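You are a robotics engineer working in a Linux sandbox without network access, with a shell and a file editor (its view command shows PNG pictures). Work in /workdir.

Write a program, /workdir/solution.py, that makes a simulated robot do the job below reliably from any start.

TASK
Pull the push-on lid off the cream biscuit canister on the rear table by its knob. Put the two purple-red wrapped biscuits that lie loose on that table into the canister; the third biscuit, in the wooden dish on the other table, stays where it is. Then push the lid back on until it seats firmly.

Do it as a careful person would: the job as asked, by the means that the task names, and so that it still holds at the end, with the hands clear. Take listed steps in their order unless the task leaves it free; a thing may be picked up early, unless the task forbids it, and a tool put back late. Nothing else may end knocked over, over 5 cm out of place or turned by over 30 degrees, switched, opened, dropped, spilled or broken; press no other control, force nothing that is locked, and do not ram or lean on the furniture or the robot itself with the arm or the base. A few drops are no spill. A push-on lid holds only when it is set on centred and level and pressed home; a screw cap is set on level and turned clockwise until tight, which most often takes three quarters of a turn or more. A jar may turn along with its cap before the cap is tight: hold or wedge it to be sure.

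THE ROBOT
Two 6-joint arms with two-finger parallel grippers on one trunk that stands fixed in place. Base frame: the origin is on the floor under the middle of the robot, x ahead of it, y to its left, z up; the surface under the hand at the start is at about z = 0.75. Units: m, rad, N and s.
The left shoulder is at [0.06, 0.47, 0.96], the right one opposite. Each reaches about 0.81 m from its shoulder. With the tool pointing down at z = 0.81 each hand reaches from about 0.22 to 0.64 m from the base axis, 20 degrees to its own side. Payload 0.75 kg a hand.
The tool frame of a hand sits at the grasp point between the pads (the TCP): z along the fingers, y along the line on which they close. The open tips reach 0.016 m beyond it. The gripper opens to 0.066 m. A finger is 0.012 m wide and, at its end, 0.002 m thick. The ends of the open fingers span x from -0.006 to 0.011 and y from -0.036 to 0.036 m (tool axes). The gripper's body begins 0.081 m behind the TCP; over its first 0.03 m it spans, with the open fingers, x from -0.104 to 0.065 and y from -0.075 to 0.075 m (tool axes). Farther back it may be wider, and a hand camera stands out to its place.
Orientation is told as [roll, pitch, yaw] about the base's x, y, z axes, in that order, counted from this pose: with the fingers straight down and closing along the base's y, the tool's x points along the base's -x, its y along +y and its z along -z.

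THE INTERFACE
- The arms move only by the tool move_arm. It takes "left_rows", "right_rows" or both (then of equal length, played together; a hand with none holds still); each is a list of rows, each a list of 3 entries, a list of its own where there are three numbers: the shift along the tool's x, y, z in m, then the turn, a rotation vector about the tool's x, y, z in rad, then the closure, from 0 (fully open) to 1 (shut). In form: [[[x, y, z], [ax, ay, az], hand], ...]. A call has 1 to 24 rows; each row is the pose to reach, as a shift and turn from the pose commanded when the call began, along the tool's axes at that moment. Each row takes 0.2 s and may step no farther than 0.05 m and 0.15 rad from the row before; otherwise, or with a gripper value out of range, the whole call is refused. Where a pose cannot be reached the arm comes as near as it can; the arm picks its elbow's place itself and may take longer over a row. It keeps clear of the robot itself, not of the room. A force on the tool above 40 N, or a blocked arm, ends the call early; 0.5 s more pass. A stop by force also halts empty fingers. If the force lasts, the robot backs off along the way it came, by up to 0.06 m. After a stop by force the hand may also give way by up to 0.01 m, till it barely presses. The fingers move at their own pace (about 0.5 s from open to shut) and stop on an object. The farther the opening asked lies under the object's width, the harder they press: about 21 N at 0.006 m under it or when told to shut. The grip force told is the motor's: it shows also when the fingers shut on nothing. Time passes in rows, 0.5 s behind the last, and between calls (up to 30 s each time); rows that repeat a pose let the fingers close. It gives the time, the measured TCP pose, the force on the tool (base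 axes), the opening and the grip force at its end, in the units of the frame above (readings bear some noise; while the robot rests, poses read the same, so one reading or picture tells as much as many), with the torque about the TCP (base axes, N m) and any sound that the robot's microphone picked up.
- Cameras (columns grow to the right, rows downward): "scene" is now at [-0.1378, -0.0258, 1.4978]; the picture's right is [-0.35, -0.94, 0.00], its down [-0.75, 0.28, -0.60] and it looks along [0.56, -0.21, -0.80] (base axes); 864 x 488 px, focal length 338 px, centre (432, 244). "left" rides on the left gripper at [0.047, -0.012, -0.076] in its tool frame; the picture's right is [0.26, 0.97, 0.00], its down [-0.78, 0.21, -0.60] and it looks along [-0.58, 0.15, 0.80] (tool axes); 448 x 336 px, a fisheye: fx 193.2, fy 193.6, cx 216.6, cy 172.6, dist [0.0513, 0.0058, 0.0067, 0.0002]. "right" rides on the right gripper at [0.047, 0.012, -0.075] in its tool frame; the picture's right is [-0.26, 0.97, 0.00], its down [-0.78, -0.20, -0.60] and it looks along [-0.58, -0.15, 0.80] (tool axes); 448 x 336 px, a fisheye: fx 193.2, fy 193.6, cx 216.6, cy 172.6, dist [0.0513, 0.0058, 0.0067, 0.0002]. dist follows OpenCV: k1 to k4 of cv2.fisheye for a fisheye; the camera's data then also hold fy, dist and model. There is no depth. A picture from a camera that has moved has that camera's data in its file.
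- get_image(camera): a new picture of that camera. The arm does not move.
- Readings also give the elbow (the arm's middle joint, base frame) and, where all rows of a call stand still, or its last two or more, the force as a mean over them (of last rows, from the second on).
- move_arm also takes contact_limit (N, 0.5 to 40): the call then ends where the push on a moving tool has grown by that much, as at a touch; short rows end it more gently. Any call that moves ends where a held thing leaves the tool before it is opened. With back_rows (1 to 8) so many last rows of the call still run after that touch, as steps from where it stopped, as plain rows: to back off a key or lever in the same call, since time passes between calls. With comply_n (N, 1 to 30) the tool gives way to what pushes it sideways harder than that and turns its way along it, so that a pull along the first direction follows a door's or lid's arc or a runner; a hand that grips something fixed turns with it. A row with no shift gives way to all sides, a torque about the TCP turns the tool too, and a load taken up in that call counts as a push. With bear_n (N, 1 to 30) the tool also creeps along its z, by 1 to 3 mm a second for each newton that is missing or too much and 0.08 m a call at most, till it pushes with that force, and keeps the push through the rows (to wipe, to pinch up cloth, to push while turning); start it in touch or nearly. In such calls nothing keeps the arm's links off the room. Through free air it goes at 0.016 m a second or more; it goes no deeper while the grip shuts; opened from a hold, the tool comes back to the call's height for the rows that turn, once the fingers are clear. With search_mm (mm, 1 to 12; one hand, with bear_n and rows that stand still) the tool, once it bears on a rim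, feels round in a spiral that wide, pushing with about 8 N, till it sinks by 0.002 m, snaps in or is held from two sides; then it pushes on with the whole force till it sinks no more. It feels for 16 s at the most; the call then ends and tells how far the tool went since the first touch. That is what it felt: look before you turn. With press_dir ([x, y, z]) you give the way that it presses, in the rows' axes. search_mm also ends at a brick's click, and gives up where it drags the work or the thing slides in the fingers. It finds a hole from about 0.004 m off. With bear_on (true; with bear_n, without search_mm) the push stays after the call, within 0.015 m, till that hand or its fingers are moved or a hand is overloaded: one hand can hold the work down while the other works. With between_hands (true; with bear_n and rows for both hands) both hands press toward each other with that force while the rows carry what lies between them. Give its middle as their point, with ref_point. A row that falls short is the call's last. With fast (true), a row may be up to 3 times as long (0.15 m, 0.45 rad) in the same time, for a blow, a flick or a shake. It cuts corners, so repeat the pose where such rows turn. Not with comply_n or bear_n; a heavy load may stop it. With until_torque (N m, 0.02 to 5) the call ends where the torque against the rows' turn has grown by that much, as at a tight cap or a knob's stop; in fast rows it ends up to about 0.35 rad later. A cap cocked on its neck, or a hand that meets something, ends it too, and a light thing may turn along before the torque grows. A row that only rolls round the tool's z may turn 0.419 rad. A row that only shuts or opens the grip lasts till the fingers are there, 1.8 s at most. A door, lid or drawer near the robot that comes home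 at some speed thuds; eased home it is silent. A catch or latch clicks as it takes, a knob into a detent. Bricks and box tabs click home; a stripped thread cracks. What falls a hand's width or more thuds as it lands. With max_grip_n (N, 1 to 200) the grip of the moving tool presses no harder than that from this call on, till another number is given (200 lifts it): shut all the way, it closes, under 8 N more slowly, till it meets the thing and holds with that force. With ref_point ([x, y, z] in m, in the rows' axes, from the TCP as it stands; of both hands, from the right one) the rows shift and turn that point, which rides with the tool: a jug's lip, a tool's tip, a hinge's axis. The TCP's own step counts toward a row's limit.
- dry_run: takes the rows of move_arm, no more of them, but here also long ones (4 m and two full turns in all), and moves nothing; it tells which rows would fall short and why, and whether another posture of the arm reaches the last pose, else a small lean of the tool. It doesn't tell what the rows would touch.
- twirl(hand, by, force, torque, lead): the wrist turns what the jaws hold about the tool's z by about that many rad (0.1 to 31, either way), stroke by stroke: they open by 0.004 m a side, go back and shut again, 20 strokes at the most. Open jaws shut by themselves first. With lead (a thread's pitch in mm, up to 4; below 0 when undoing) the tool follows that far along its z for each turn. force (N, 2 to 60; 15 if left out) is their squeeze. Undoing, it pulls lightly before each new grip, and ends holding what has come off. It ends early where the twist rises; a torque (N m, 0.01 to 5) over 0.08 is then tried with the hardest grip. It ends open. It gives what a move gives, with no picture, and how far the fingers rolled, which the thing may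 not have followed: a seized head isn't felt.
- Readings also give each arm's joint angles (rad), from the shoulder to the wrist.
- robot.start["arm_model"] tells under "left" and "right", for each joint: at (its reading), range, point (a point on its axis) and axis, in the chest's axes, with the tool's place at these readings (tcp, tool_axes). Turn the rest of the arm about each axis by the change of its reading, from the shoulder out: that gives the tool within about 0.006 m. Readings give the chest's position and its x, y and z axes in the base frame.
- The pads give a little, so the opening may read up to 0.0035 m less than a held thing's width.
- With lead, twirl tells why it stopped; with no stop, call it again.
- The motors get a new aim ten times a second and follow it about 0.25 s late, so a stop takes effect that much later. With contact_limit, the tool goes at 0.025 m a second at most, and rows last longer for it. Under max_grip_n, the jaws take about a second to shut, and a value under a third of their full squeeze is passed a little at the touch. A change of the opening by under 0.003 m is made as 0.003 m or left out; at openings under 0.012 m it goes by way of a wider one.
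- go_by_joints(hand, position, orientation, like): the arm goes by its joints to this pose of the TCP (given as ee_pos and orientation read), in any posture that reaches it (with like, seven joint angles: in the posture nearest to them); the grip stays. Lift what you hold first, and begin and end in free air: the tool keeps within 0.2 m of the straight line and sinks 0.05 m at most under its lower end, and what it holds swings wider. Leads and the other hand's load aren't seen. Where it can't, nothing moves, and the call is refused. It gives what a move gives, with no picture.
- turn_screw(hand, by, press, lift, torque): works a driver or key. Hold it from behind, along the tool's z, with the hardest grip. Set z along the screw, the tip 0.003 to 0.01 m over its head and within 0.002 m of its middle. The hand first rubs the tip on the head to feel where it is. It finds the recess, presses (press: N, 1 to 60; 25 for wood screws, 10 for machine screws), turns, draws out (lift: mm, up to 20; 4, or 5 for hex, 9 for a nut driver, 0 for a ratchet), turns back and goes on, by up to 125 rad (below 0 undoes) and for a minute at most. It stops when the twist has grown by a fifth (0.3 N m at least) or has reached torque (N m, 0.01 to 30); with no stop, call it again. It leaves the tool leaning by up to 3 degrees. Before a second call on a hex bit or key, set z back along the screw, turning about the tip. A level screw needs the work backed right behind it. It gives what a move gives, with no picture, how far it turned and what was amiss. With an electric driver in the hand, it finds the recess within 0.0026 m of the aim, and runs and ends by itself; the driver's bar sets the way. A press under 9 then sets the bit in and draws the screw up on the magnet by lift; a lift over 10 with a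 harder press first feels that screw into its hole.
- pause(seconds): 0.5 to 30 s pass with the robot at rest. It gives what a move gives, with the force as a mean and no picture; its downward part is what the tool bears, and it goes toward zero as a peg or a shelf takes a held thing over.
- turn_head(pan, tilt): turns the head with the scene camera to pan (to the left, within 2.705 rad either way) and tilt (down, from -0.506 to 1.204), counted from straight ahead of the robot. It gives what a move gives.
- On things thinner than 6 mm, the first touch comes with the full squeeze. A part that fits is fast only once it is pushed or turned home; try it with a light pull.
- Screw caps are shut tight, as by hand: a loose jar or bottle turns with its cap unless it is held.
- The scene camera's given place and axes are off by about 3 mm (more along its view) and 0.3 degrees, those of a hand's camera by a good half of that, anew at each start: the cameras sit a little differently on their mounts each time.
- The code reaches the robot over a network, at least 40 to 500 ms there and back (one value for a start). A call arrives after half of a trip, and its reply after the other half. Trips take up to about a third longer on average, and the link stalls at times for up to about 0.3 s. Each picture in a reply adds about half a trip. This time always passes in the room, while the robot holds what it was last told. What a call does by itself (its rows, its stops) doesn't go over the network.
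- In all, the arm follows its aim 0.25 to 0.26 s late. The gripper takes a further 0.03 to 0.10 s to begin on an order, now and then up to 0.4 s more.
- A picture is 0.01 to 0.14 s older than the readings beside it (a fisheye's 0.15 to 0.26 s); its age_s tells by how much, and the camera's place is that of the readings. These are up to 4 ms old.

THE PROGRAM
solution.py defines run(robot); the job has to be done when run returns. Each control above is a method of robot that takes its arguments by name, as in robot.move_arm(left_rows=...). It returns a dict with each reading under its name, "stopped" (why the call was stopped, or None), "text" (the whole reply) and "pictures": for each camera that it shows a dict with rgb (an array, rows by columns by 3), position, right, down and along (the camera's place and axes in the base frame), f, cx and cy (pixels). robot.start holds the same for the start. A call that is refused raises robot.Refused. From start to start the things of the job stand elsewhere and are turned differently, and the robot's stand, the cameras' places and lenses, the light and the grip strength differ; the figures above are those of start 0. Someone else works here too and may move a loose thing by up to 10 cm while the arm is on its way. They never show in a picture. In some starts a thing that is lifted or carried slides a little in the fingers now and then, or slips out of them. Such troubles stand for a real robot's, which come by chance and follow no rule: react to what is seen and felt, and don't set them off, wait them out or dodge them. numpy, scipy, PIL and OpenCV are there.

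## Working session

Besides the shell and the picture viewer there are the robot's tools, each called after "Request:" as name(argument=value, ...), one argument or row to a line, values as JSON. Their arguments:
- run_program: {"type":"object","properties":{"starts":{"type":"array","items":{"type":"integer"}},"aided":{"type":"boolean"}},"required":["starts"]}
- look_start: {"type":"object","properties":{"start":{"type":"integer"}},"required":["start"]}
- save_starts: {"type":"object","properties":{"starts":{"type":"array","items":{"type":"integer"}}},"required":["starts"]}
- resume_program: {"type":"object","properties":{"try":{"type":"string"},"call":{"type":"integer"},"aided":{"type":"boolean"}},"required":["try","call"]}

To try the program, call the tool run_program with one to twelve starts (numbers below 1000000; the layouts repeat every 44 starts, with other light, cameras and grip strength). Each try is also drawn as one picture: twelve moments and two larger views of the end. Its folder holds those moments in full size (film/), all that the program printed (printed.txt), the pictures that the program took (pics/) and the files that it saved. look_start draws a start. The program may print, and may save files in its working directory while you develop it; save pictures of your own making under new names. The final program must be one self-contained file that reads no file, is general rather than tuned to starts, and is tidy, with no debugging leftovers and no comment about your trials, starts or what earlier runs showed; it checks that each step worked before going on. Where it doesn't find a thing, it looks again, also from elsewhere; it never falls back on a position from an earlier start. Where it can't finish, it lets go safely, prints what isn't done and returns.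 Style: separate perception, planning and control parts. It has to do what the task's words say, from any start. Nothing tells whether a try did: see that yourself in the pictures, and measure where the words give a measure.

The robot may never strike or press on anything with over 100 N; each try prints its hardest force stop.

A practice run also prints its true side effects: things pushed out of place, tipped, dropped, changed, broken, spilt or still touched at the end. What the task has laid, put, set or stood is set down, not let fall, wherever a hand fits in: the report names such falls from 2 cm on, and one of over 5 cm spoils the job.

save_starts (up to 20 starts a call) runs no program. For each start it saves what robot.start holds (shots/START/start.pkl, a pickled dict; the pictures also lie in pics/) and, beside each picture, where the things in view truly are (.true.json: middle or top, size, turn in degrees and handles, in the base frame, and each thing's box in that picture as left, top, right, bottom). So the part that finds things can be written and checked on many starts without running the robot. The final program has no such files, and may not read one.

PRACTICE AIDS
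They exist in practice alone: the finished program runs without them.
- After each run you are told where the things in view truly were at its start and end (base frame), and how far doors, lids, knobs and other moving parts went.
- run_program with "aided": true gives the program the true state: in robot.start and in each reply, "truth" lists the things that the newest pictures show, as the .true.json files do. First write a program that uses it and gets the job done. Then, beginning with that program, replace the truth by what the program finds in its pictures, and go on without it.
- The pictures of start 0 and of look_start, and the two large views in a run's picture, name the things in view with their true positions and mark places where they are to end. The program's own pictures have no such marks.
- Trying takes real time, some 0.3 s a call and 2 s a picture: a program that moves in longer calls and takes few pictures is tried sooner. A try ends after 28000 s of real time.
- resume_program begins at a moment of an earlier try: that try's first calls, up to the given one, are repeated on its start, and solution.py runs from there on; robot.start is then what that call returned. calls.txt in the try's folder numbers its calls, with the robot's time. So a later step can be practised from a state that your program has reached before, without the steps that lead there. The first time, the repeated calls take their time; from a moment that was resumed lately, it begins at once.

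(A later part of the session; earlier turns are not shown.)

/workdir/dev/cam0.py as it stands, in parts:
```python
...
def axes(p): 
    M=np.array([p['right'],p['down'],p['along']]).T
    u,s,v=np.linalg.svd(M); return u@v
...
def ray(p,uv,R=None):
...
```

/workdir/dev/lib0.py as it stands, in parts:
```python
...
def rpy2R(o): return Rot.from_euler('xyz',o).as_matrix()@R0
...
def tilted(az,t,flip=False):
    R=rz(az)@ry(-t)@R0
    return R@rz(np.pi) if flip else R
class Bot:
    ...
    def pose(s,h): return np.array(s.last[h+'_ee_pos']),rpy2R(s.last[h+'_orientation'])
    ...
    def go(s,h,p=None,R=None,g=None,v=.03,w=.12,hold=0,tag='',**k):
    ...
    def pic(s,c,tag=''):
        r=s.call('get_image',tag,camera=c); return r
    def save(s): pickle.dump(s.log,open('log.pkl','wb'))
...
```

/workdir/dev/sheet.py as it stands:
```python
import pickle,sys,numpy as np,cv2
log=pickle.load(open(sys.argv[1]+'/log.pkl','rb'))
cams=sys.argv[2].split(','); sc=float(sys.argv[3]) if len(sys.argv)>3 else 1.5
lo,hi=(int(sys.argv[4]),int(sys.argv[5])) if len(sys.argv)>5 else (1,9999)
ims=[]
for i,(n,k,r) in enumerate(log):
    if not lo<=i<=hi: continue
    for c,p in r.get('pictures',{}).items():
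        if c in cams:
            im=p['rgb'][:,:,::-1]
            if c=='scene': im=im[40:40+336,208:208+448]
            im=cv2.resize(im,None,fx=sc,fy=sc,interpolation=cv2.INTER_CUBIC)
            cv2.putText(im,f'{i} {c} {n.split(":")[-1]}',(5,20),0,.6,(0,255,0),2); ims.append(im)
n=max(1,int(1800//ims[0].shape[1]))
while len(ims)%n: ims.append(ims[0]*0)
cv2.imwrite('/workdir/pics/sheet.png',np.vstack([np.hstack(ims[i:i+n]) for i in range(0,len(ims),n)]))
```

Request:
run_program(
  starts=[0],
  aided=true,
)

```text
start 0: the program ran to its end; ended at 27 s after 31 calls; force stops 0; side effects: biscuit tin/cap is still touched; picture: runs/005_start0/film.png
truly, at the start (base frame, m): biscuit canister middle [0.333, 0.039, 0.817], turned 61.0 degrees; wrapped biscuit middle [0.313, -0.195, 0.758], turned -47.0 degrees; wrapped biscuit middle [0.356, 0.191, 0.758], turned -179.0 degrees; lid middle [0.333, 0.039, 0.893], turned 61.0 degrees; coffee cup middle [0.453, -0.133, 0.783], turned -55.0 degrees; saucer middle [0.446, -0.123, 0.76], turned 90.0 degrees; glasses case lid middle [0.438, -0.278, 0.779], turned to -0.0 degrees (shut 0.0, open 95.0); glasses case middle [0.438, -0.278, 0.759], turned 114.0 degrees
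truly, at the end (base frame, m): biscuit canister middle [0.333, 0.04, 0.817], turned 61.0 degrees; wrapped biscuit middle [0.313, -0.195, 0.758], turned -47.0 degrees; wrapped biscuit middle [0.356, 0.191, 0.758], turned -179.0 degrees; lid middle [0.329, 0.236, 0.983], turned 61.0 degrees; coffee cup middle [0.453, -0.133, 0.783], turned -55.0 degrees; saucer middle [0.446, -0.123, 0.76], turned 90.0 degrees; glasses case lid middle [0.438, -0.278, 0.779], turned to -0.0 degrees (shut 0.0, open 95.0); plastic wrapping film middle [0.458, 0.48, 0.754], its own corners [[0.62, 0.426, 0.758], [0.542, 0.629, 0.754], [0.304, 0.524, 0.762], [0.375, 0.371, 0.782]], 90% lying open; glasses case middle [0.438, -0.278, 0.759], turned 114.0 degrees
truly, parts that move: glasses case lid turns from 0 (shut) to 95 (open) degrees: -0 at the start, -0 to -0 on the way, -0 at the end
op None []
4 above t 6.3 p [0.3353 0.0381 0.942 ] dp [ 2.3 -0.9  7. ] dR [-0.2 -0.4  0.2] F [3.1, -4.2, 7.0] w 0.066 0.0 stop None []
[0.3295 0.0332 0.91  ]
6 down t 7.8 p [0.3312 0.0348 0.9155] dp [3.7066 0.6096 5.5   ] dR [-0.3 -0.5  0.2] F [0.2, -0.1, 5.3] w 0.04 0.0 stop None []
8 shut t 9.5 p [0.3302 0.0337 0.9151] dp [ 2.7066 -0.4904  5.1   ] dR [-0.5 -0.5 -0. ] F [3.4, -5.5, 9.3] w 0.0187 21.2 stop None []
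10 pull t 10.8 p [0.3278 0.0352 0.9167] dp [ 0.3066  1.0096 -3.3   ] dR [ 0.2 -0.  -0. ] F [-8.9, 15.6, -5.5] w 0.0187 21.2 stop None []
, tilt: [-0.358, 0.93]
heard: pop
[('biscuit canister', [0.333, 0.04, 0.818], 1), ('lid', [0.333, 0.042, 0.895], 1)]
12 pull t 12.2 p [0.3274 0.0356 0.923 ] dp [-0.0934  1.4096 -7.    ] dR [ 0.5  0.2 -0. ] F [-7.6, 11.8, -5.9] w 0.0187 21.3 stop None []
, tilt: [-0.358, 0.93]
[('biscuit canister', [0.332, 0.041, 0.818], 1), ('lid', [0.333, 0.042, 0.902], 1)]
14 pull t 13.5 p [0.3277 0.035  0.9325] dp [ 0.2066  0.8096 -7.5   ] dR [0.8 0.4 0.1] F [-7.3, 12.3, -6.9] w 0.0187 21.0 stop None []
, tilt: [-0.358, 0.93]
[('biscuit canister', [0.333, 0.04, 0.817], 0), ('lid', [0.333, 0.042, 0.911], 2)]
16 pull t 14.9 p [0.3276 0.0353 0.9397] dp [  0.1066   1.1096 -10.3   ] dR [1.1 0.5 0.1] F [-6.4, 10.5, -8.2] w 0.0187 21.2 stop None []
, tilt: [-0.358, 0.93]
[('biscuit canister', [0.333, 0.04, 0.817], 0), ('lid', [0.333, 0.042, 0.918], 2)]
18 pull t 16.2 p [0.3274 0.0358 0.9464] dp [ -0.0934   1.6096 -13.6   ] dR [1.3 0.6 0.1] F [-4.3, 8.3, -8.6] w 0.0187 21.6 stop None []
, tilt: [-0.358, 0.93]
[('biscuit canister', [0.333, 0.04, 0.817], 0), ('lid', [0.332, 0.042, 0.925], 2)]
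20 pull t 17.6 p [0.3278 0.0352 0.9566] dp [  0.3066   1.0096 -13.4   ] dR [1.4 0.7 0.1] F [-4.5, 7.3, -7.9] w 0.0187 21.0 stop None []
, tilt: [-0.358, 0.93]
[('biscuit canister', [0.333, 0.04, 0.817], 0), ('lid', [0.332, 0.042, 0.936], 2)]
22 pull t 18.9 p [0.3279 0.0344 0.967 ] dp [  0.4066   0.2096 -13.    ] dR [1.3 0.6 0.1] F [-6.2, 8.9, -8.8] w 0.0187 20.6 stop None []
, tilt: [-0.358, 0.93]
[('biscuit canister', [0.333, 0.04, 0.817], 0), ('lid', [0.333, 0.041, 0.946], 2)]
25  t 21.2 p [0.3277 0.2317 1.004 ] dp [ 0.2066 -2.4904 -6.    ] dR [0.6 0.7 0.1] F [12.0, -12.3, 3.0] w 0.0187 21.0 stop None []
28  t 24.7 p [0.333  0.0293 0.9609] dp [ 0.  -9.7  0.9] dR [-0.8  0.3 -1.9] F [-0.7, -1.8, 1.4] w 0.066 0.1 stop None []
30  t 26.6 p [0.3319 0.0297 0.9463] dp [ -1.1  -9.3 -13.7] dR [-1.8  0.9 -1.5] F [11.0, 18.1, -1.1] w 0.066 0.0 stop None []
```

```bash
cd /workdir; python3 dev/sheet.py runs/005_start0 left,right 1.33; python3 - <<'E'
import pickle,cv2,numpy as np
log=pickle.load(open('runs/005_start0/log.pkl','rb'))
a=cv2.imread('pics/sheet.png')
ims=[cv2.resize(log[i][2]['pictures']['scene']['rgb'][150:330,230:410,::-1],(a.shape[1]//3,)*2,interpolation=cv2.INTER_CUBIC) for i in (11,23,26)]
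cv2.imwrite('pics/sheet.png',np.vstack([a[:,:ims[0].shape[1]*3],np.hstack(ims)]))
E
```

```text
(no output)
```

View /workdir/pics/sheet.png

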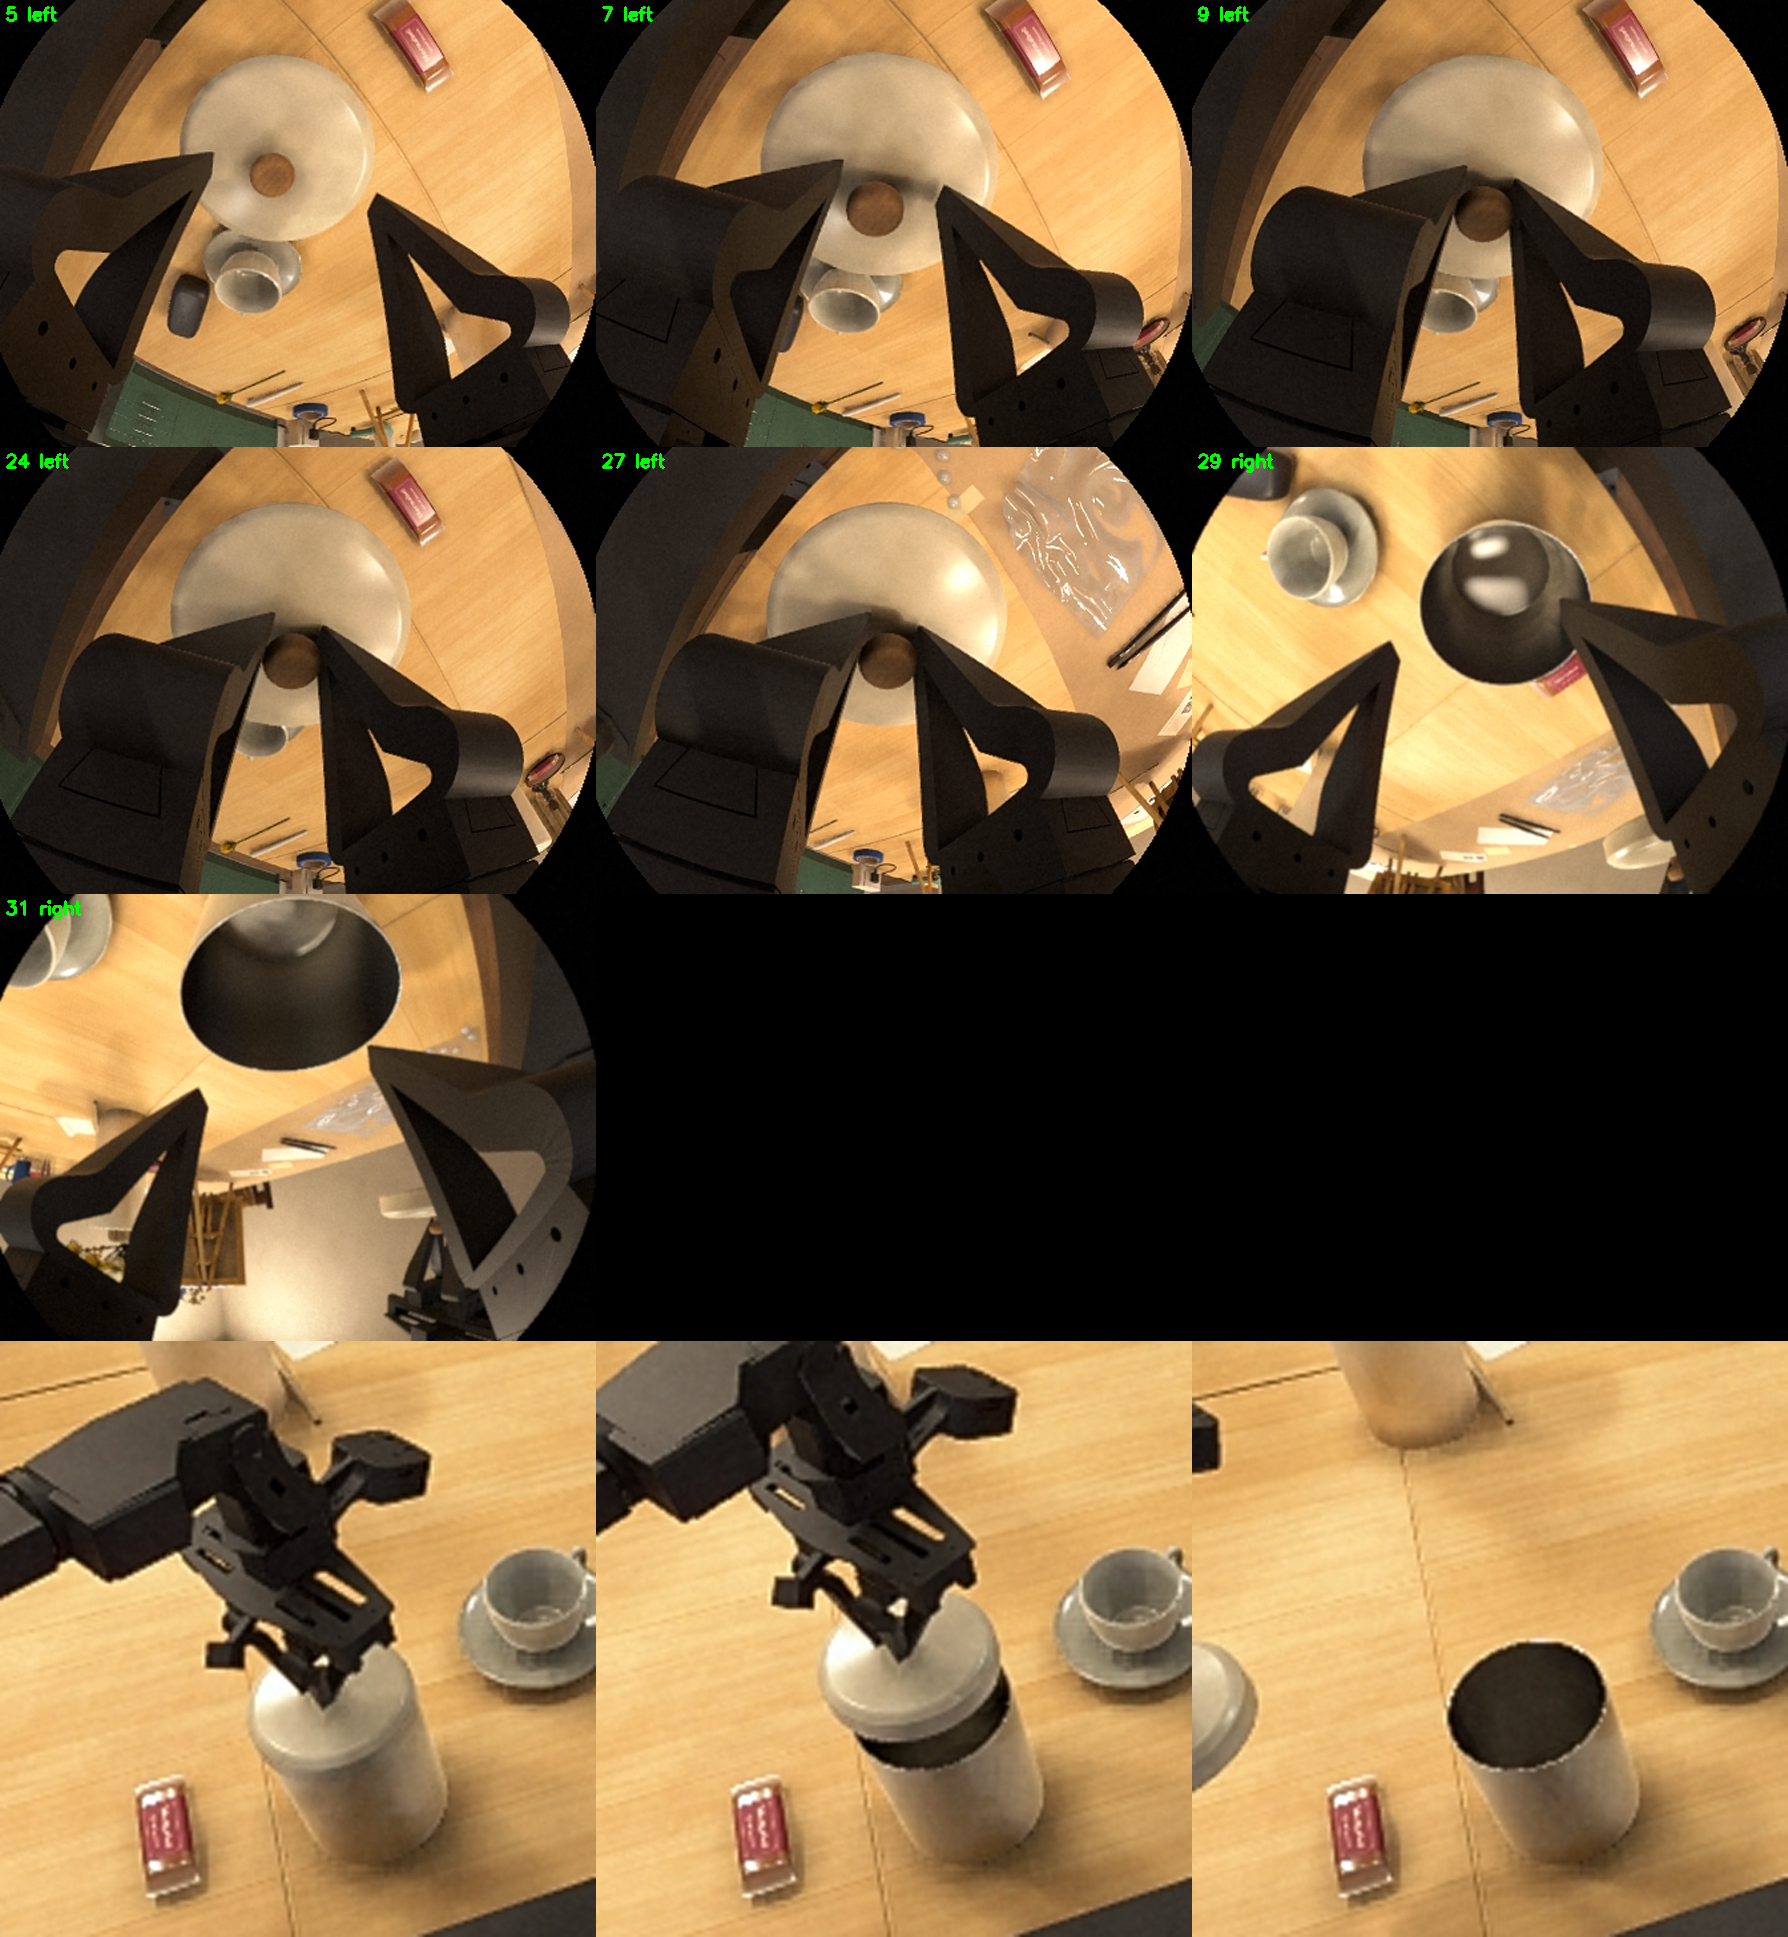

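```bash
cd /workdir/dev; python3 - <<'E'
import pickle
log=pickle.load(open('../runs/005_start0/log.pkl','rb'))
for i in (9,10,11,12,13): print(i,log[i][0],[(t['name'],t['centre']) for t in log[i][2]['truth'] if t['name']=='lid'], [k for k in log[i][2] if 'hear' in k], log[i][2].get('heard'))
E
cat >> lib0.py <<'E'
def state(r,names=('lid','biscuit canister')):
    return [(t['name'][:8],t['centre'],t['tilt']) for t in r['truth'] if t['name'] in names], r.get('heard')
E
cat > e3.py <<'E'
def run(robot):
    b=Bot(robot); h='left'; b.g[h]=1.
    try:
        top=b.cmd[h][0].copy()
        for off in [0,.003,.006,-.006]:
            print('--- off',off)
            b.go(h,top+[0,off,-.04],v=.01); print(state(b.last))
            for i in range(5):
                r=b.go(h,b.cmd[h][0]+[0,0,-.01],v=.005,tag='push'); print('    ',state(r))
            b.pic('scene')
            r=b.go(h,top+[0,off,-.03],v=.005); print('    ',state(r))
            r=b.go(h,top,v=.01); print('    ',state(r))
    finally: b.save()
E
cat lib0.py cam0.py e3.py > ../solution.py
```

```text
9 get_image: [('lid', [0.336, 0.04, 0.894])] [] None
10 move_arm:pull [('lid', [0.333, 0.042, 0.895])] ['heard'] pop
11 get_image: [('lid', [0.333, 0.042, 0.895])] [] None
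12 move_arm:pull [('lid', [0.333, 0.042, 0.902])] [] None
13 get_image: [('lid', [0.333, 0.042, 0.902])] [] None
```

Request:
resume_program(
  try="runs/005_start0",
  call=22,
  aided=true,
)

```text
start 0: the program ran to its end; ended at 62 s after 36 calls; force stops 4, the hardest at 41 N; side effects: biscuit tin/cap is still touched; picture: runs/006_start0/film.png
truly, at the start (base frame, m): biscuit canister middle [0.333, 0.039, 0.817], turned 61.0 degrees; wrapped biscuit middle [0.313, -0.195, 0.758], turned -47.0 degrees; wrapped biscuit middle [0.356, 0.191, 0.758], turned -179.0 degrees; lid middle [0.333, 0.039, 0.893], turned 61.0 degrees; coffee cup middle [0.453, -0.133, 0.783], turned -55.0 degrees; saucer middle [0.446, -0.123, 0.76], turned 90.0 degrees; glasses case lid middle [0.438, -0.278, 0.779], turned to -0.0 degrees (shut 0.0, open 95.0); glasses case middle [0.438, -0.278, 0.759], turned 114.0 degrees
truly, at the end (base frame, m): biscuit canister middle [0.333, 0.04, 0.819], turned 62.0 degrees; wrapped biscuit middle [0.313, -0.195, 0.758], turned -47.0 degrees; wrapped biscuit middle [0.356, 0.191, 0.758], turned -179.0 degrees; lid middle [0.335, 0.037, 0.92], turned 63.0 degrees; coffee cup middle [0.453, -0.133, 0.783], turned -55.0 degrees; saucer middle [0.446, -0.123, 0.76], turned 90.0 degrees; glasses case lid middle [0.438, -0.278, 0.779], turned to -0.0 degrees (shut 0.0, open 95.0); glasses case middle [0.438, -0.278, 0.759], turned 114.0 degrees
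truly, parts that move: glasses case lid turns from 0 (shut) to 95 (open) degrees: -0 at the start, -0 to -0 on the way, -0 at the end
], 5)], None)
30 push t 55.5 p [0.3315 0.0256 0.932 ] dp [ 3.6 -3.1 25.2] dR [-2.  -1.4  0.5] F [4.1, -7.8, 24.2] w 0.019 21.1 stop None []
     ([('biscuit ', [0.334, 0.038, 0.818], 0), ('lid', [0.34, 0.03, 0.909], 4)], None)
31 push t 56.7 p [0.3329 0.0228 0.9311] dp [ 5.  -5.9 34.3] dR [-3.  -1.9  0.2] F [4.2, -5.6, 28.4] w 0.019 20.6 stop None []
     ([('biscuit ', [0.334, 0.038, 0.817], 0), ('lid', [0.341, 0.027, 0.906], 1)], None)
32 push t 57.9 p [0.3358 0.0181 0.93  ] dp [  7.9 -10.6  43.2] dR [-4.4 -3.2 -1.1] F [7.8, -11.7, 32.5] w 0.0164 21.1 stop None []
     ([('biscuit ', [0.334, 0.038, 0.817], 0), ('lid', [0.344, 0.023, 0.902], 15)], None)
33 push t 58.9 p [0.3359 0.0182 0.9307] dp [  8.  -10.5  53.9] dR [-4.6 -3.4 -1.4] F [-3.6, 8.1, -0.6] w 0.0161 21.5 stop stopped in row 2 (left hand): the force on the tool passed its limit at 40 N (the readings are from after the stop); the commanded pose is now the measured one []
clock: 58.9
left_ee_pos: [0.3359, 0.0182, 0.9307]
left_orientation: [0.003, -0.26, -1.018]
left_wrist_force: [-3.6, 8.1, -0.6]
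left_ft_torque: [-0.07, -0.34, -0.02]
left_gripper_width: 0.0161
left_gripper_force: 21.5
left_joint angles: [1.025, 0.468, 0.0, 1.365, -0.007, 1.051, 0.009]
left_elbow: [0.1583, 0.3091, 1.2009]
right_ee_pos: [0.3005, -0.2991, 1.0467]
right_orientation: [-0.01, 0.017, -0.002]
right_wrist_force: [-0.3, -0.2, -0.7]
right_ft_torque: [-0.01, 0.01, -0.01]
right_gripper_width: 0.066
right_gripper_force: 0.1
right_joint angles: [0.616, -0.197, 0.0, 1.833, 0.002, 1.525, 0.618]
right_elbow: [0.0601, -0.4698, 1.2659]
left joints allow a turn about the tool's z of: [2.967, -2.967]
chest position: [-0.0001, 0.0, 0.96]
chest axes: [[1.0, 0.0, 0.0001], [0.0, 1.0, 0.0], [-0.0001, 0.0, 1.0]]
head pan, tilt: [-0.358, 0.93]
stops so far: 4, the hardest at 41 N
stopped in row 2 (left hand): the force on the tool passed its limit at 40 N (the readings are from after the stop); the commanded pose is now the measured one
     ([('biscuit ', [0.334, 0.037, 0.817], 0), ('lid', [0.344, 0.022, 0.902], 15)], None)
35  t 60.2 p [0.3311 0.0267 0.93  ] dp [ 3.2 -2.  -6.8] dR [0.6 0.3 0.2] F [12.6, -18.3, 2.7] w 0.0151 20.9 stop None []
     ([('biscuit ', [0.334, 0.038, 0.817], 0), ('lid', [0.34, 0.03, 0.901], 12)], None)
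36  t 61.6 p [0.3265 0.0348 0.9487] dp [ -1.4   0.1 -18.1] dR [1.6 1.2 0.3] F [-0.5, -0.1, -10.4] w 0.0148 21.3 stop None []
     ([('biscuit ', [0.333, 0.04, 0.819], 2), ('lid', [0.335, 0.037, 0.92], 13)], None)
```

```bash
cd /workdir; grep -E "^(---|[0-9]+ |     \()" runs/006_start0/printed.txt | cut -c1-160 | head -64
```

```text
--- off 0
1  t 20.5 p [0.3289 0.0329 0.9377] dp [ 1.  -1.8 10.9] dR [-0.9 -0.5  0. ] F [6.8, -11.8, 4.4] w 0.0187 21.3 stop None []
2 push t 21.7 p [0.3288 0.0328 0.9302] dp [ 0.9 -1.9 13.4] dR [-1.2 -0.7  0. ] F [6.0, -9.0, 5.2] w 0.0187 20.4 stop None []
     ([('biscuit ', [0.333, 0.04, 0.817], 0), ('lid', [0.334, 0.039, 0.909], 1)], None)
3 push t 22.9 p [0.3297 0.0311 0.9278] dp [ 1.8 -3.6 21. ] dR [-1.8 -1.1  0.2] F [4.2, -7.6, 10.8] w 0.0187 21.2 stop None []
     ([('biscuit ', [0.333, 0.04, 0.817], 0), ('lid', [0.335, 0.038, 0.906], 2)], None)
4 push t 24.1 p [0.3303 0.0303 0.9264] dp [ 2.4 -4.4 29.6] dR [-2.2 -1.5  0.5] F [7.8, -13.4, 21.6] w 0.0187 20.6 stop None []
     ([('biscuit ', [0.333, 0.04, 0.818], 0), ('lid', [0.335, 0.037, 0.905], 4)], None)
5 push t 25.4 p [0.3309 0.0294 0.926 ] dp [ 3.  -5.3 39.2] dR [-2.9 -1.9  0.6] F [5.8, -11.3, 29.2] w 0.0187 20.4 stop None []
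     ([('biscuit ', [0.333, 0.04, 0.817], 0), ('lid', [0.336, 0.037, 0.904], 4)], None)
6 push t 26.9 p [0.3317 0.029  0.9271] dp [ 3.8 -5.7 50.3] dR [-3.7 -2.5  0.7] F [-6.0, 9.1, -0.2] w 0.0187 20.7 stop stopped in row 3 (left hand): the force on
     ([('biscuit ', [0.333, 0.04, 0.818], 0), ('lid', [0.337, 0.036, 0.905], 4)], None)
8  t 28.2 p [0.3284 0.0332 0.9249] dp [  0.5  -1.5 -11.9] dR [ 0.7  0.6 -0.2] F [12.6, -20.5, -0.8] w 0.019 21.0 stop None []
     ([('biscuit ', [0.333, 0.04, 0.818], 0), ('lid', [0.334, 0.04, 0.903], 4)], None)
9  t 29.6 p [0.3266 0.0363 0.9476] dp [ -1.3   1.6 -19.2] dR [ 1.7  1.3 -0.1] F [-1.4, 1.4, -10.3] w 0.019 21.3 stop None []
     ([('biscuit ', [0.333, 0.04, 0.817], 0), ('lid', [0.331, 0.043, 0.925], 5)], None)
--- off 0.003
10  t 31.2 p [0.3277 0.0365 0.9255] dp [-0.2 -1.2 -1.3] dR [ 0.2  0.5 -0.2] F [11.2, -16.9, 6.5] w 0.0187 21.1 stop None []
11 push t 32.5 p [0.3273 0.0344 0.9238] dp [-0.6 -3.3  7. ] dR [-0.8  0.3 -0.3] F [8.2, -14.7, 11.5] w 0.0187 21.2 stop None []
     ([('biscuit ', [0.332, 0.038, 0.819], 2), ('lid', [0.333, 0.039, 0.902], 6)], None)
12 push t 33.7 p [0.328  0.0353 0.9167] dp [ 0.1 -2.4  9.9] dR [-0.9 -0.3 -0.3] F [5.6, -8.1, 9.7] w 0.0187 21.1 stop None []
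     ([('biscuit ', [0.333, 0.04, 0.818], 0), ('lid', [0.334, 0.041, 0.895], 3)], None)
13 push t 34.9 p [0.3285 0.0341 0.916 ] dp [ 0.6 -3.6 19.2] dR [-1.4 -0.6 -0. ] F [5.6, -12.3, 20.6] w 0.0187 20.9 stop None []
     ([('biscuit ', [0.333, 0.039, 0.818], 0), ('lid', [0.334, 0.04, 0.894], 2)], None)
14 push t 36.1 p [0.3286 0.0336 0.9156] dp [ 0.7 -4.1 28.8] dR [-2.  -1.1 -0. ] F [2.0, -8.2, 30.4] w 0.0187 21.1 stop None []
     ([('biscuit ', [0.334, 0.039, 0.818], 0), ('lid', [0.335, 0.039, 0.894], 2)], 'snap')
15 push t 37.6 p [0.3284 0.0334 0.9156] dp [ 0.5 -4.3 38.8] dR [-2.6 -1.5  0.2] F [-4.8, 8.6, -1.8] w 0.019 21.1 stop stopped in row 3 (left hand): the force on
     ([('biscuit ', [0.334, 0.038, 0.818], 0), ('lid', [0.335, 0.039, 0.893], 1)], None)
17  t 39.3 p [0.325  0.038  0.9197] dp [ -2.9   0.3 -17.1] dR [ 1.3  0.9 -0.2] F [-0.8, -1.6, -8.2] w 0.019 21.1 stop None []
     ([('biscuit ', [0.332, 0.041, 0.819], 2), ('lid', [0.331, 0.043, 0.897], 1)], 'pop')
18  t 40.8 p [0.3267 0.036  0.9486] dp [ -1.2   1.3 -18.2] dR [ 1.6  1.1 -0.2] F [-0.7, 0.4, -9.7] w 0.019 21.1 stop None []
     ([('biscuit ', [0.333, 0.039, 0.817], 0), ('lid', [0.333, 0.041, 0.926], 1)], None)
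--- off 0.006
19  t 42.4 p [0.3277 0.0376 0.9256] dp [-0.2 -3.1 -1.2] dR [-0.   0.4 -0.1] F [9.3, -15.7, 7.9] w 0.0187 21.3 stop None []
20 push t 43.5 p [0.3273 0.0367 0.9241] dp [-0.6 -4.   7.3] dR [-0.9  0.2 -0.1] F [7.7, -14.3, 11.9] w 0.0187 21.3 stop None []
     ([('biscuit ', [0.333, 0.038, 0.818], 1), ('lid', [0.333, 0.041, 0.902], 6)], None)
21 push t 44.8 p [0.3271 0.0365 0.9188] dp [-0.8 -4.2 12. ] dR [-1.3 -0.3 -0.3] F [5.2, -11.7, 13.4] w 0.0187 21.1 stop None []
     ([('biscuit ', [0.333, 0.039, 0.818], 0), ('lid', [0.334, 0.041, 0.897], 5)], None)
22 push t 46.0 p [0.3273 0.0361 0.9181] dp [-0.6 -4.6 21.3] dR [-1.8 -0.6 -0.2] F [2.2, -6.8, 22.4] w 0.0187 20.4 stop None []
     ([('biscuit ', [0.334, 0.038, 0.817], 0), ('lid', [0.334, 0.04, 0.896], 5)], None)
23 push t 47.2 p [0.3277 0.0351 0.9177] dp [-0.2 -5.6 30.9] dR [-2.4 -1.2 -0.2] F [2.5, -7.5, 32.8] w 0.0187 21.0 stop None []
     ([('biscuit ', [0.334, 0.038, 0.817], 0), ('lid', [0.335, 0.039, 0.896], 4)], None)
24 push t 48.5 p [0.3276 0.0344 0.9179] dp [-0.3 -6.3 41.1] dR [-2.8 -1.4 -0.2] F [-4.3, 6.6, 0.3] w 0.0187 21.3 stop stopped in row 3 (left hand): the force on
     ([('biscuit ', [0.334, 0.038, 0.818], 0), ('lid', [0.335, 0.038, 0.895], 3)], None)
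26  t 50.1 p [0.3265 0.0411 0.9206] dp [ -1.4   0.4 -16.2] dR [ 1.3  0.9 -0.1] F [2.6, -6.2, -7.8] w 0.0187 21.2 stop None []
     ([('biscuit ', [0.334, 0.041, 0.82], 3), ('lid', [0.333, 0.046, 0.898], 3)], None)
27  t 51.5 p [0.3286 0.0369 0.9493] dp [  0.7   2.2 -17.5] dR [1.5 1.1 0. ] F [-0.9, 1.6, -9.6] w 0.0187 21.0 stop None []
     ([('biscuit ', [0.334, 0.038, 0.817], 0), ('lid', [0.335, 0.041, 0.926], 3)], None)
--- off -0.006
28  t 53.1 p [0.3304 0.0276 0.9348] dp [ 2.5 -1.1  8. ] dR [-0.8 -0.3  0.1] F [2.9, -3.4, 6.5] w 0.0187 20.8 stop None []
29 push t 54.3 p [0.3315 0.0267 0.9326] dp [ 3.6 -2.  15.8] dR [-1.2 -0.8  0.5] F [5.9, -10.1, 18.8] w 0.019 21.2 stop None []
     ([('biscuit ', [0.335, 0.038, 0.818], 0), ('lid', [0.339, 0.031, 0.91], 5)], None)
30 push t 55.5 p [0.3315 0.0256 0.932 ] dp [ 3.6 -3.1 25.2] dR [-2.  -1.4  0.5] F [4.1, -7.8, 24.2] w 0.019 21.1 stop None []
     ([('biscuit ', [0.334, 0.038, 0.818], 0), ('lid', [0.34, 0.03, 0.909], 4)], None)
31 push t 56.7 p [0.3329 0.0228 0.9311] dp [ 5.  -5.9 34.3] dR [-3.  -1.9  0.2] F [4.2, -5.6, 28.4] w 0.019 20.6 stop None []
     ([('biscuit ', [0.334, 0.038, 0.817], 0), ('lid', [0.341, 0.027, 0.906], 1)], None)
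32 push t 57.9 p [0.3358 0.0181 0.93  ] dp [  7.9 -10.6  43.2] dR [-4.4 -3.2 -1.1] F [7.8, -11.7, 32.5] w 0.0164 21.1 stop None []
     ([('biscuit ', [0.334, 0.038, 0.817], 0), ('lid', [0.344, 0.023, 0.902], 15)], None)
33 push t 58.9 p [0.3359 0.0182 0.9307] dp [  8.  -10.5  53.9] dR [-4.6 -3.4 -1.4] F [-3.6, 8.1, -0.6] w 0.0161 21.5 stop stopped in row 2 (left hand): the forc
     ([('biscuit ', [0.334, 0.037, 0.817], 0), ('lid', [0.344, 0.022, 0.902], 15)], None)
35  t 60.2 p [0.3311 0.0267 0.93  ] dp [ 3.2 -2.  -6.8] dR [0.6 0.3 0.2] F [12.6, -18.3, 2.7] w 0.0151 20.9 stop None []
     ([('biscuit ', [0.334, 0.038, 0.817], 0), ('lid', [0.34, 0.03, 0.901], 12)], None)
36  t 61.6 p [0.3265 0.0348 0.9487] dp [ -1.4   0.1 -18.1] dR [1.6 1.2 0.3] F [-0.5, -0.1, -10.4] w 0.0148 21.3 stop None []
     ([('biscuit ', [0.333, 0.04, 0.819], 2), ('lid', [0.335, 0.037, 0.92], 13)], None)
```

```bash
cd /workdir; python3 - <<'E'
import pickle,cv2,numpy as np
log=pickle.load(open('runs/005_start0/log.pkl','rb'))
ims=[]
for i in (5,9):
    im=log[i][2]['pictures']['left']['rgb'][:,:,::-1]
    im=(255*(im/255.)**.5).astype(np.uint8)
    im=cv2.resize(im[96:,224:],None,fx=4,fy=4,interpolation=cv2.INTER_CUBIC); ims.append(im)
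cv2.imwrite('pics/sheet.png',np.hstack(ims))
E
```

```text
(no output)
```

View /workdir/pics/sheet.png

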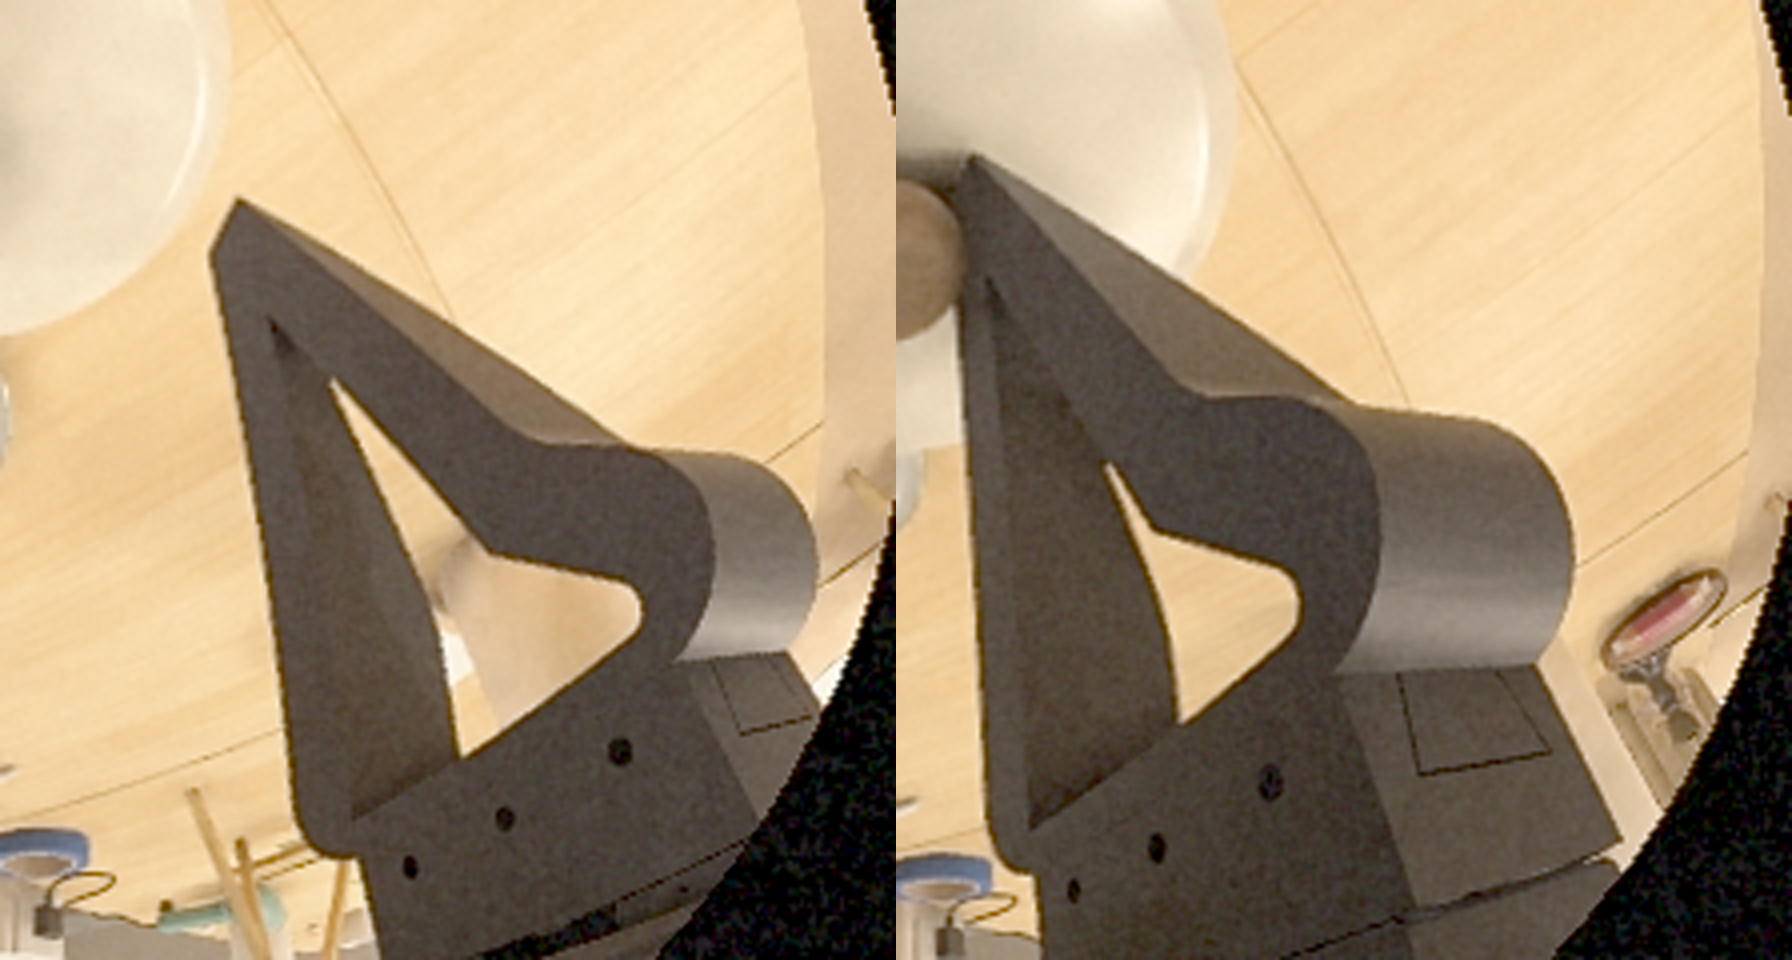

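```bash
cd /workdir/dev; python3 - <<'E'
import pickle,cv2,numpy as np
from lib0 import *; from cam0 import *
log=pickle.load(open('../runs/005_start0/log.pkl','rb'))
p=log[5][2]['pictures']['left']; r=log[4][2]
P=np.array(r['left_ee_pos']);R=rpy2R(r['left_orientation'])
c=R.T@(p['position']-P); Rc=R.T@axes(p); print(c,Rc.T)
prs={'tip+x':((240,199),(976,153)),'crease in':((535,441),(1200,396)),'crease out':((628,442),(1352,402)),'kn base in':((678,661),(1338,673)),'kn base out':((786,652),(1537,666)),'hole1':((620,751),(1270,781)),'hole3':((411,866),(1074,889)),'base -x':((355,858),(1040,873)),'inner':((353,817),(1031,826)),'sq':((742,734),(1421,774)),'sq2':((815,715),(1551,751))}
dy=(.066-.0187)/2
for k,(a,b) in prs.items():
    ua=np.array(a)/4-.5+[224,96]; ub=(np.array(b)-[896,0])/4-.5+[224,96]
    da=ray(p,ua,Rc);db=ray(p,ub,Rc)
    s,res,_,_=np.linalg.lstsq(np.stack([da,-db],1),np.array([0,dy,0]),rcond=None)
    print(k,((c+da*s[0]-[0,.033,0])*1000).round(1),np.sqrt(res)*1000)
E
```

```text
[ 0.0474 -0.0129 -0.0736] [[ 0.2551  0.9669  0.0002]
 [-0.7765  0.205  -0.5959]
 [-0.5762  0.1518  0.8031]]
tip+x [ 9.7  2.  17.1] [0.2297]
crease in [ 20.8   7.4 -38.3] [0.0899]
crease out [ 21.5  22.1 -36.6] [0.1701]
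kn base in [ 20.4   9.4 -58.4] [0.003]
kn base out [ 19.8  29.3 -58.2] [0.0192]
hole1 [ 13.3   9.3 -61.3] [0.0189]
hole3 [-10.5   9.1 -61.1] [0.0023]
base -x [-20.1  11.2 -57.4] [0.0407]
inner [-16.1   8.9 -54.2] [0.0394]
sq [ 20.4  12.7 -64.3] [0.0021]
sq2 [ 21.3  23.4 -64.5] [0.0417]
```

```bash
cd /workdir/dev; cat >> lib0.py <<'E'
def settle(b,h,p,R,n=2,tag='fix'):
    for i in range(n):
        pm,Rm=b.pose(h); pc,Rc=b.cmd[h]
        b.go(h,pc+(p-pm),R@Rm.T@Rc,tag=tag)
E
cat > e4.py <<'E'
B=('wrapped biscuit','biscuit canister')
def run(robot):
    b=Bot(robot); h='right'; b.g['left']=1.
    try:
        c=np.array([.313,-.195,.758]); az=np.radians(133-180)
        az=np.radians(133)
        e=np.array([np.cos(az),np.sin(az),0])
        R=tilted(az,.75)
        g=c-e*.030
        tcp=g-R[:,2]*.009+[0,0,.003]
        b.go(h,[.3,-.3,1.0],R)
        b.go(h,tcp+[0,0,.08],R); b.pic(h)
        b.go(h,tcp+[0,0,.04],R); b.pic(h)
        b.go(h,tcp+[0,0,.01],R); b.pic(h);b.pic('scene')
        b.go(h,tcp+[0,0,-.01],R,v=.01); b.pic(h)
        b.go(h,tcp+[0,0,-.02],R,v=.01); b.pic(h)
        r=b.go(h,g=1,hold=3,max_grip_n=10); b.pic(h); print(state(r,B))
        r=b.go(h,tcp+[0,0,.25],R); b.pic(h); b.pic('scene'); print(state(r,B))
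    finally: b.save()
E
cat lib0.py cam0.py e4.py > ../solution.py
```

```text
(no output)
```

Request:
resume_program(
  try="runs/005_start0",
  call=25,
  aided=true,
)

```text
start 0: the program ran to its end; ended at 41 s after 17 calls; force stops 0; side effects: biscuit is still touched; biscuit tin/cap is still touched; picture: runs/007_start0/film.png
truly, at the start (base frame, m): biscuit canister middle [0.333, 0.039, 0.817], turned 61.0 degrees; wrapped biscuit middle [0.313, -0.195, 0.758], turned -47.0 degrees; wrapped biscuit middle [0.356, 0.191, 0.758], turned -179.0 degrees; lid middle [0.333, 0.039, 0.893], turned 61.0 degrees; coffee cup middle [0.453, -0.133, 0.783], turned -55.0 degrees; saucer middle [0.446, -0.123, 0.76], turned 90.0 degrees; glasses case lid middle [0.438, -0.278, 0.779], turned to -0.0 degrees (shut 0.0, open 95.0); glasses case middle [0.438, -0.278, 0.759], turned 114.0 degrees
truly, at the end (base frame, m): biscuit canister middle [0.333, 0.04, 0.817], turned 61.0 degrees; wrapped biscuit middle [0.307, -0.203, 0.997], turned -41.0 degrees; wrapped biscuit middle [0.356, 0.191, 0.758], turned -179.0 degrees; lid middle [0.328, 0.237, 0.984], turned 61.0 degrees; glasses case lid middle [0.431, -0.284, 0.779], turned to -0.0 degrees (shut 0.0, open 95.0); glass pebble middle [0.319, 0.339, 0.753], turned 90.0 degrees; coffee cup middle [0.453, -0.133, 0.783], turned -55.0 degrees; glasses case middle [0.431, -0.284, 0.759], turned 114.0 degrees; saucer middle [0.446, -0.123, 0.76], turned 90.0 degrees; plastic wrapping film middle [0.458, 0.48, 0.754], its own corners [[0.62, 0.426, 0.758], [0.542, 0.629, 0.754], [0.304, 0.524, 0.762], [0.375, 0.371, 0.782]], 90% lying open
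truly, parts that move: glasses case lid turns from 0 (shut) to 95 (open) degrees: -0 at the start, -0 to -0 on the way, -0 at the end
1  t 25.8 p [ 0.297  -0.3019  1.0045] dp [-3.  -1.9  4.5] dR [ 0.4 -0.7 -0.4] F [-12.6, -2.1, -3.1] w 0.066 0.0 stop None []
2  t 27.6 p [ 0.3357 -0.2232  0.8548] dp [-1.9438 -1.7727  7.2148] dR [ 0.1 -0.4  0.3] F [-10.8, -5.8, 3.8] w 0.066 0.1 stop None []
4  t 28.8 p [ 0.3391 -0.2213  0.8176] dp [ 1.4562  0.1273 10.0148] dR [ 0.5 -0.9  0.4] F [-0.1, -0.8, 5.4] w 0.066 0.0 stop None []
6  t 29.9 p [ 0.3369 -0.2221  0.7869] dp [-0.7438 -0.6727  9.3148] dR [ 0.2 -0.3  0.4] F [-10.5, -3.7, 5.2] w 0.066 0.0 stop None []
9  t 31.4 p [ 0.3398 -0.2197  0.7705] dp [ 2.1562  1.7273 12.9148] dR [ 0.8 -1.   0.6] F [-11.7, -6.1, 12.7] w 0.0655 0.0 stop None []
11  t 32.6 p [ 0.3429 -0.217   0.7691] dp [ 5.2562  4.4273 21.5148] dR [ 2.  -2.1  0.9] F [-15.8, -9.8, 27.2] w 0.0655 0.1 stop None []
13  t 38.3 p [ 0.3466 -0.2123  0.7691] dp [ 8.9562  9.1273 21.5148] dR [ 2.8 -3.   0.9] F [-5.9, -1.1, 19.8] w 0.0343 9.9 stop None []
([('biscuit ', [0.333, 0.04, 0.817], 0), ('wrapped ', [0.316, -0.19, 0.758], 0), ('wrapped ', [0.356, 0.191, 0.758], 0)], None)
15  t 40.9 p [ 0.3359 -0.2235  1.0103] dp [-1.7438 -2.0727 -7.2852] dR [-0.3  1.1  0.5] F [0.4, 2.0, -7.8] w 0.0343 10.1 stop None []
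([('biscuit ', [0.333, 0.04, 0.817], 0), ('wrapped ', [0.307, -0.203, 0.996], 6), ('wrapped ', [0.356, 0.191, 0.758], 0)], None)
```

```bash
cd /workdir; python3 dev/sheet.py runs/007_start0 right,scene 1.33
```

```text
(no output)
```

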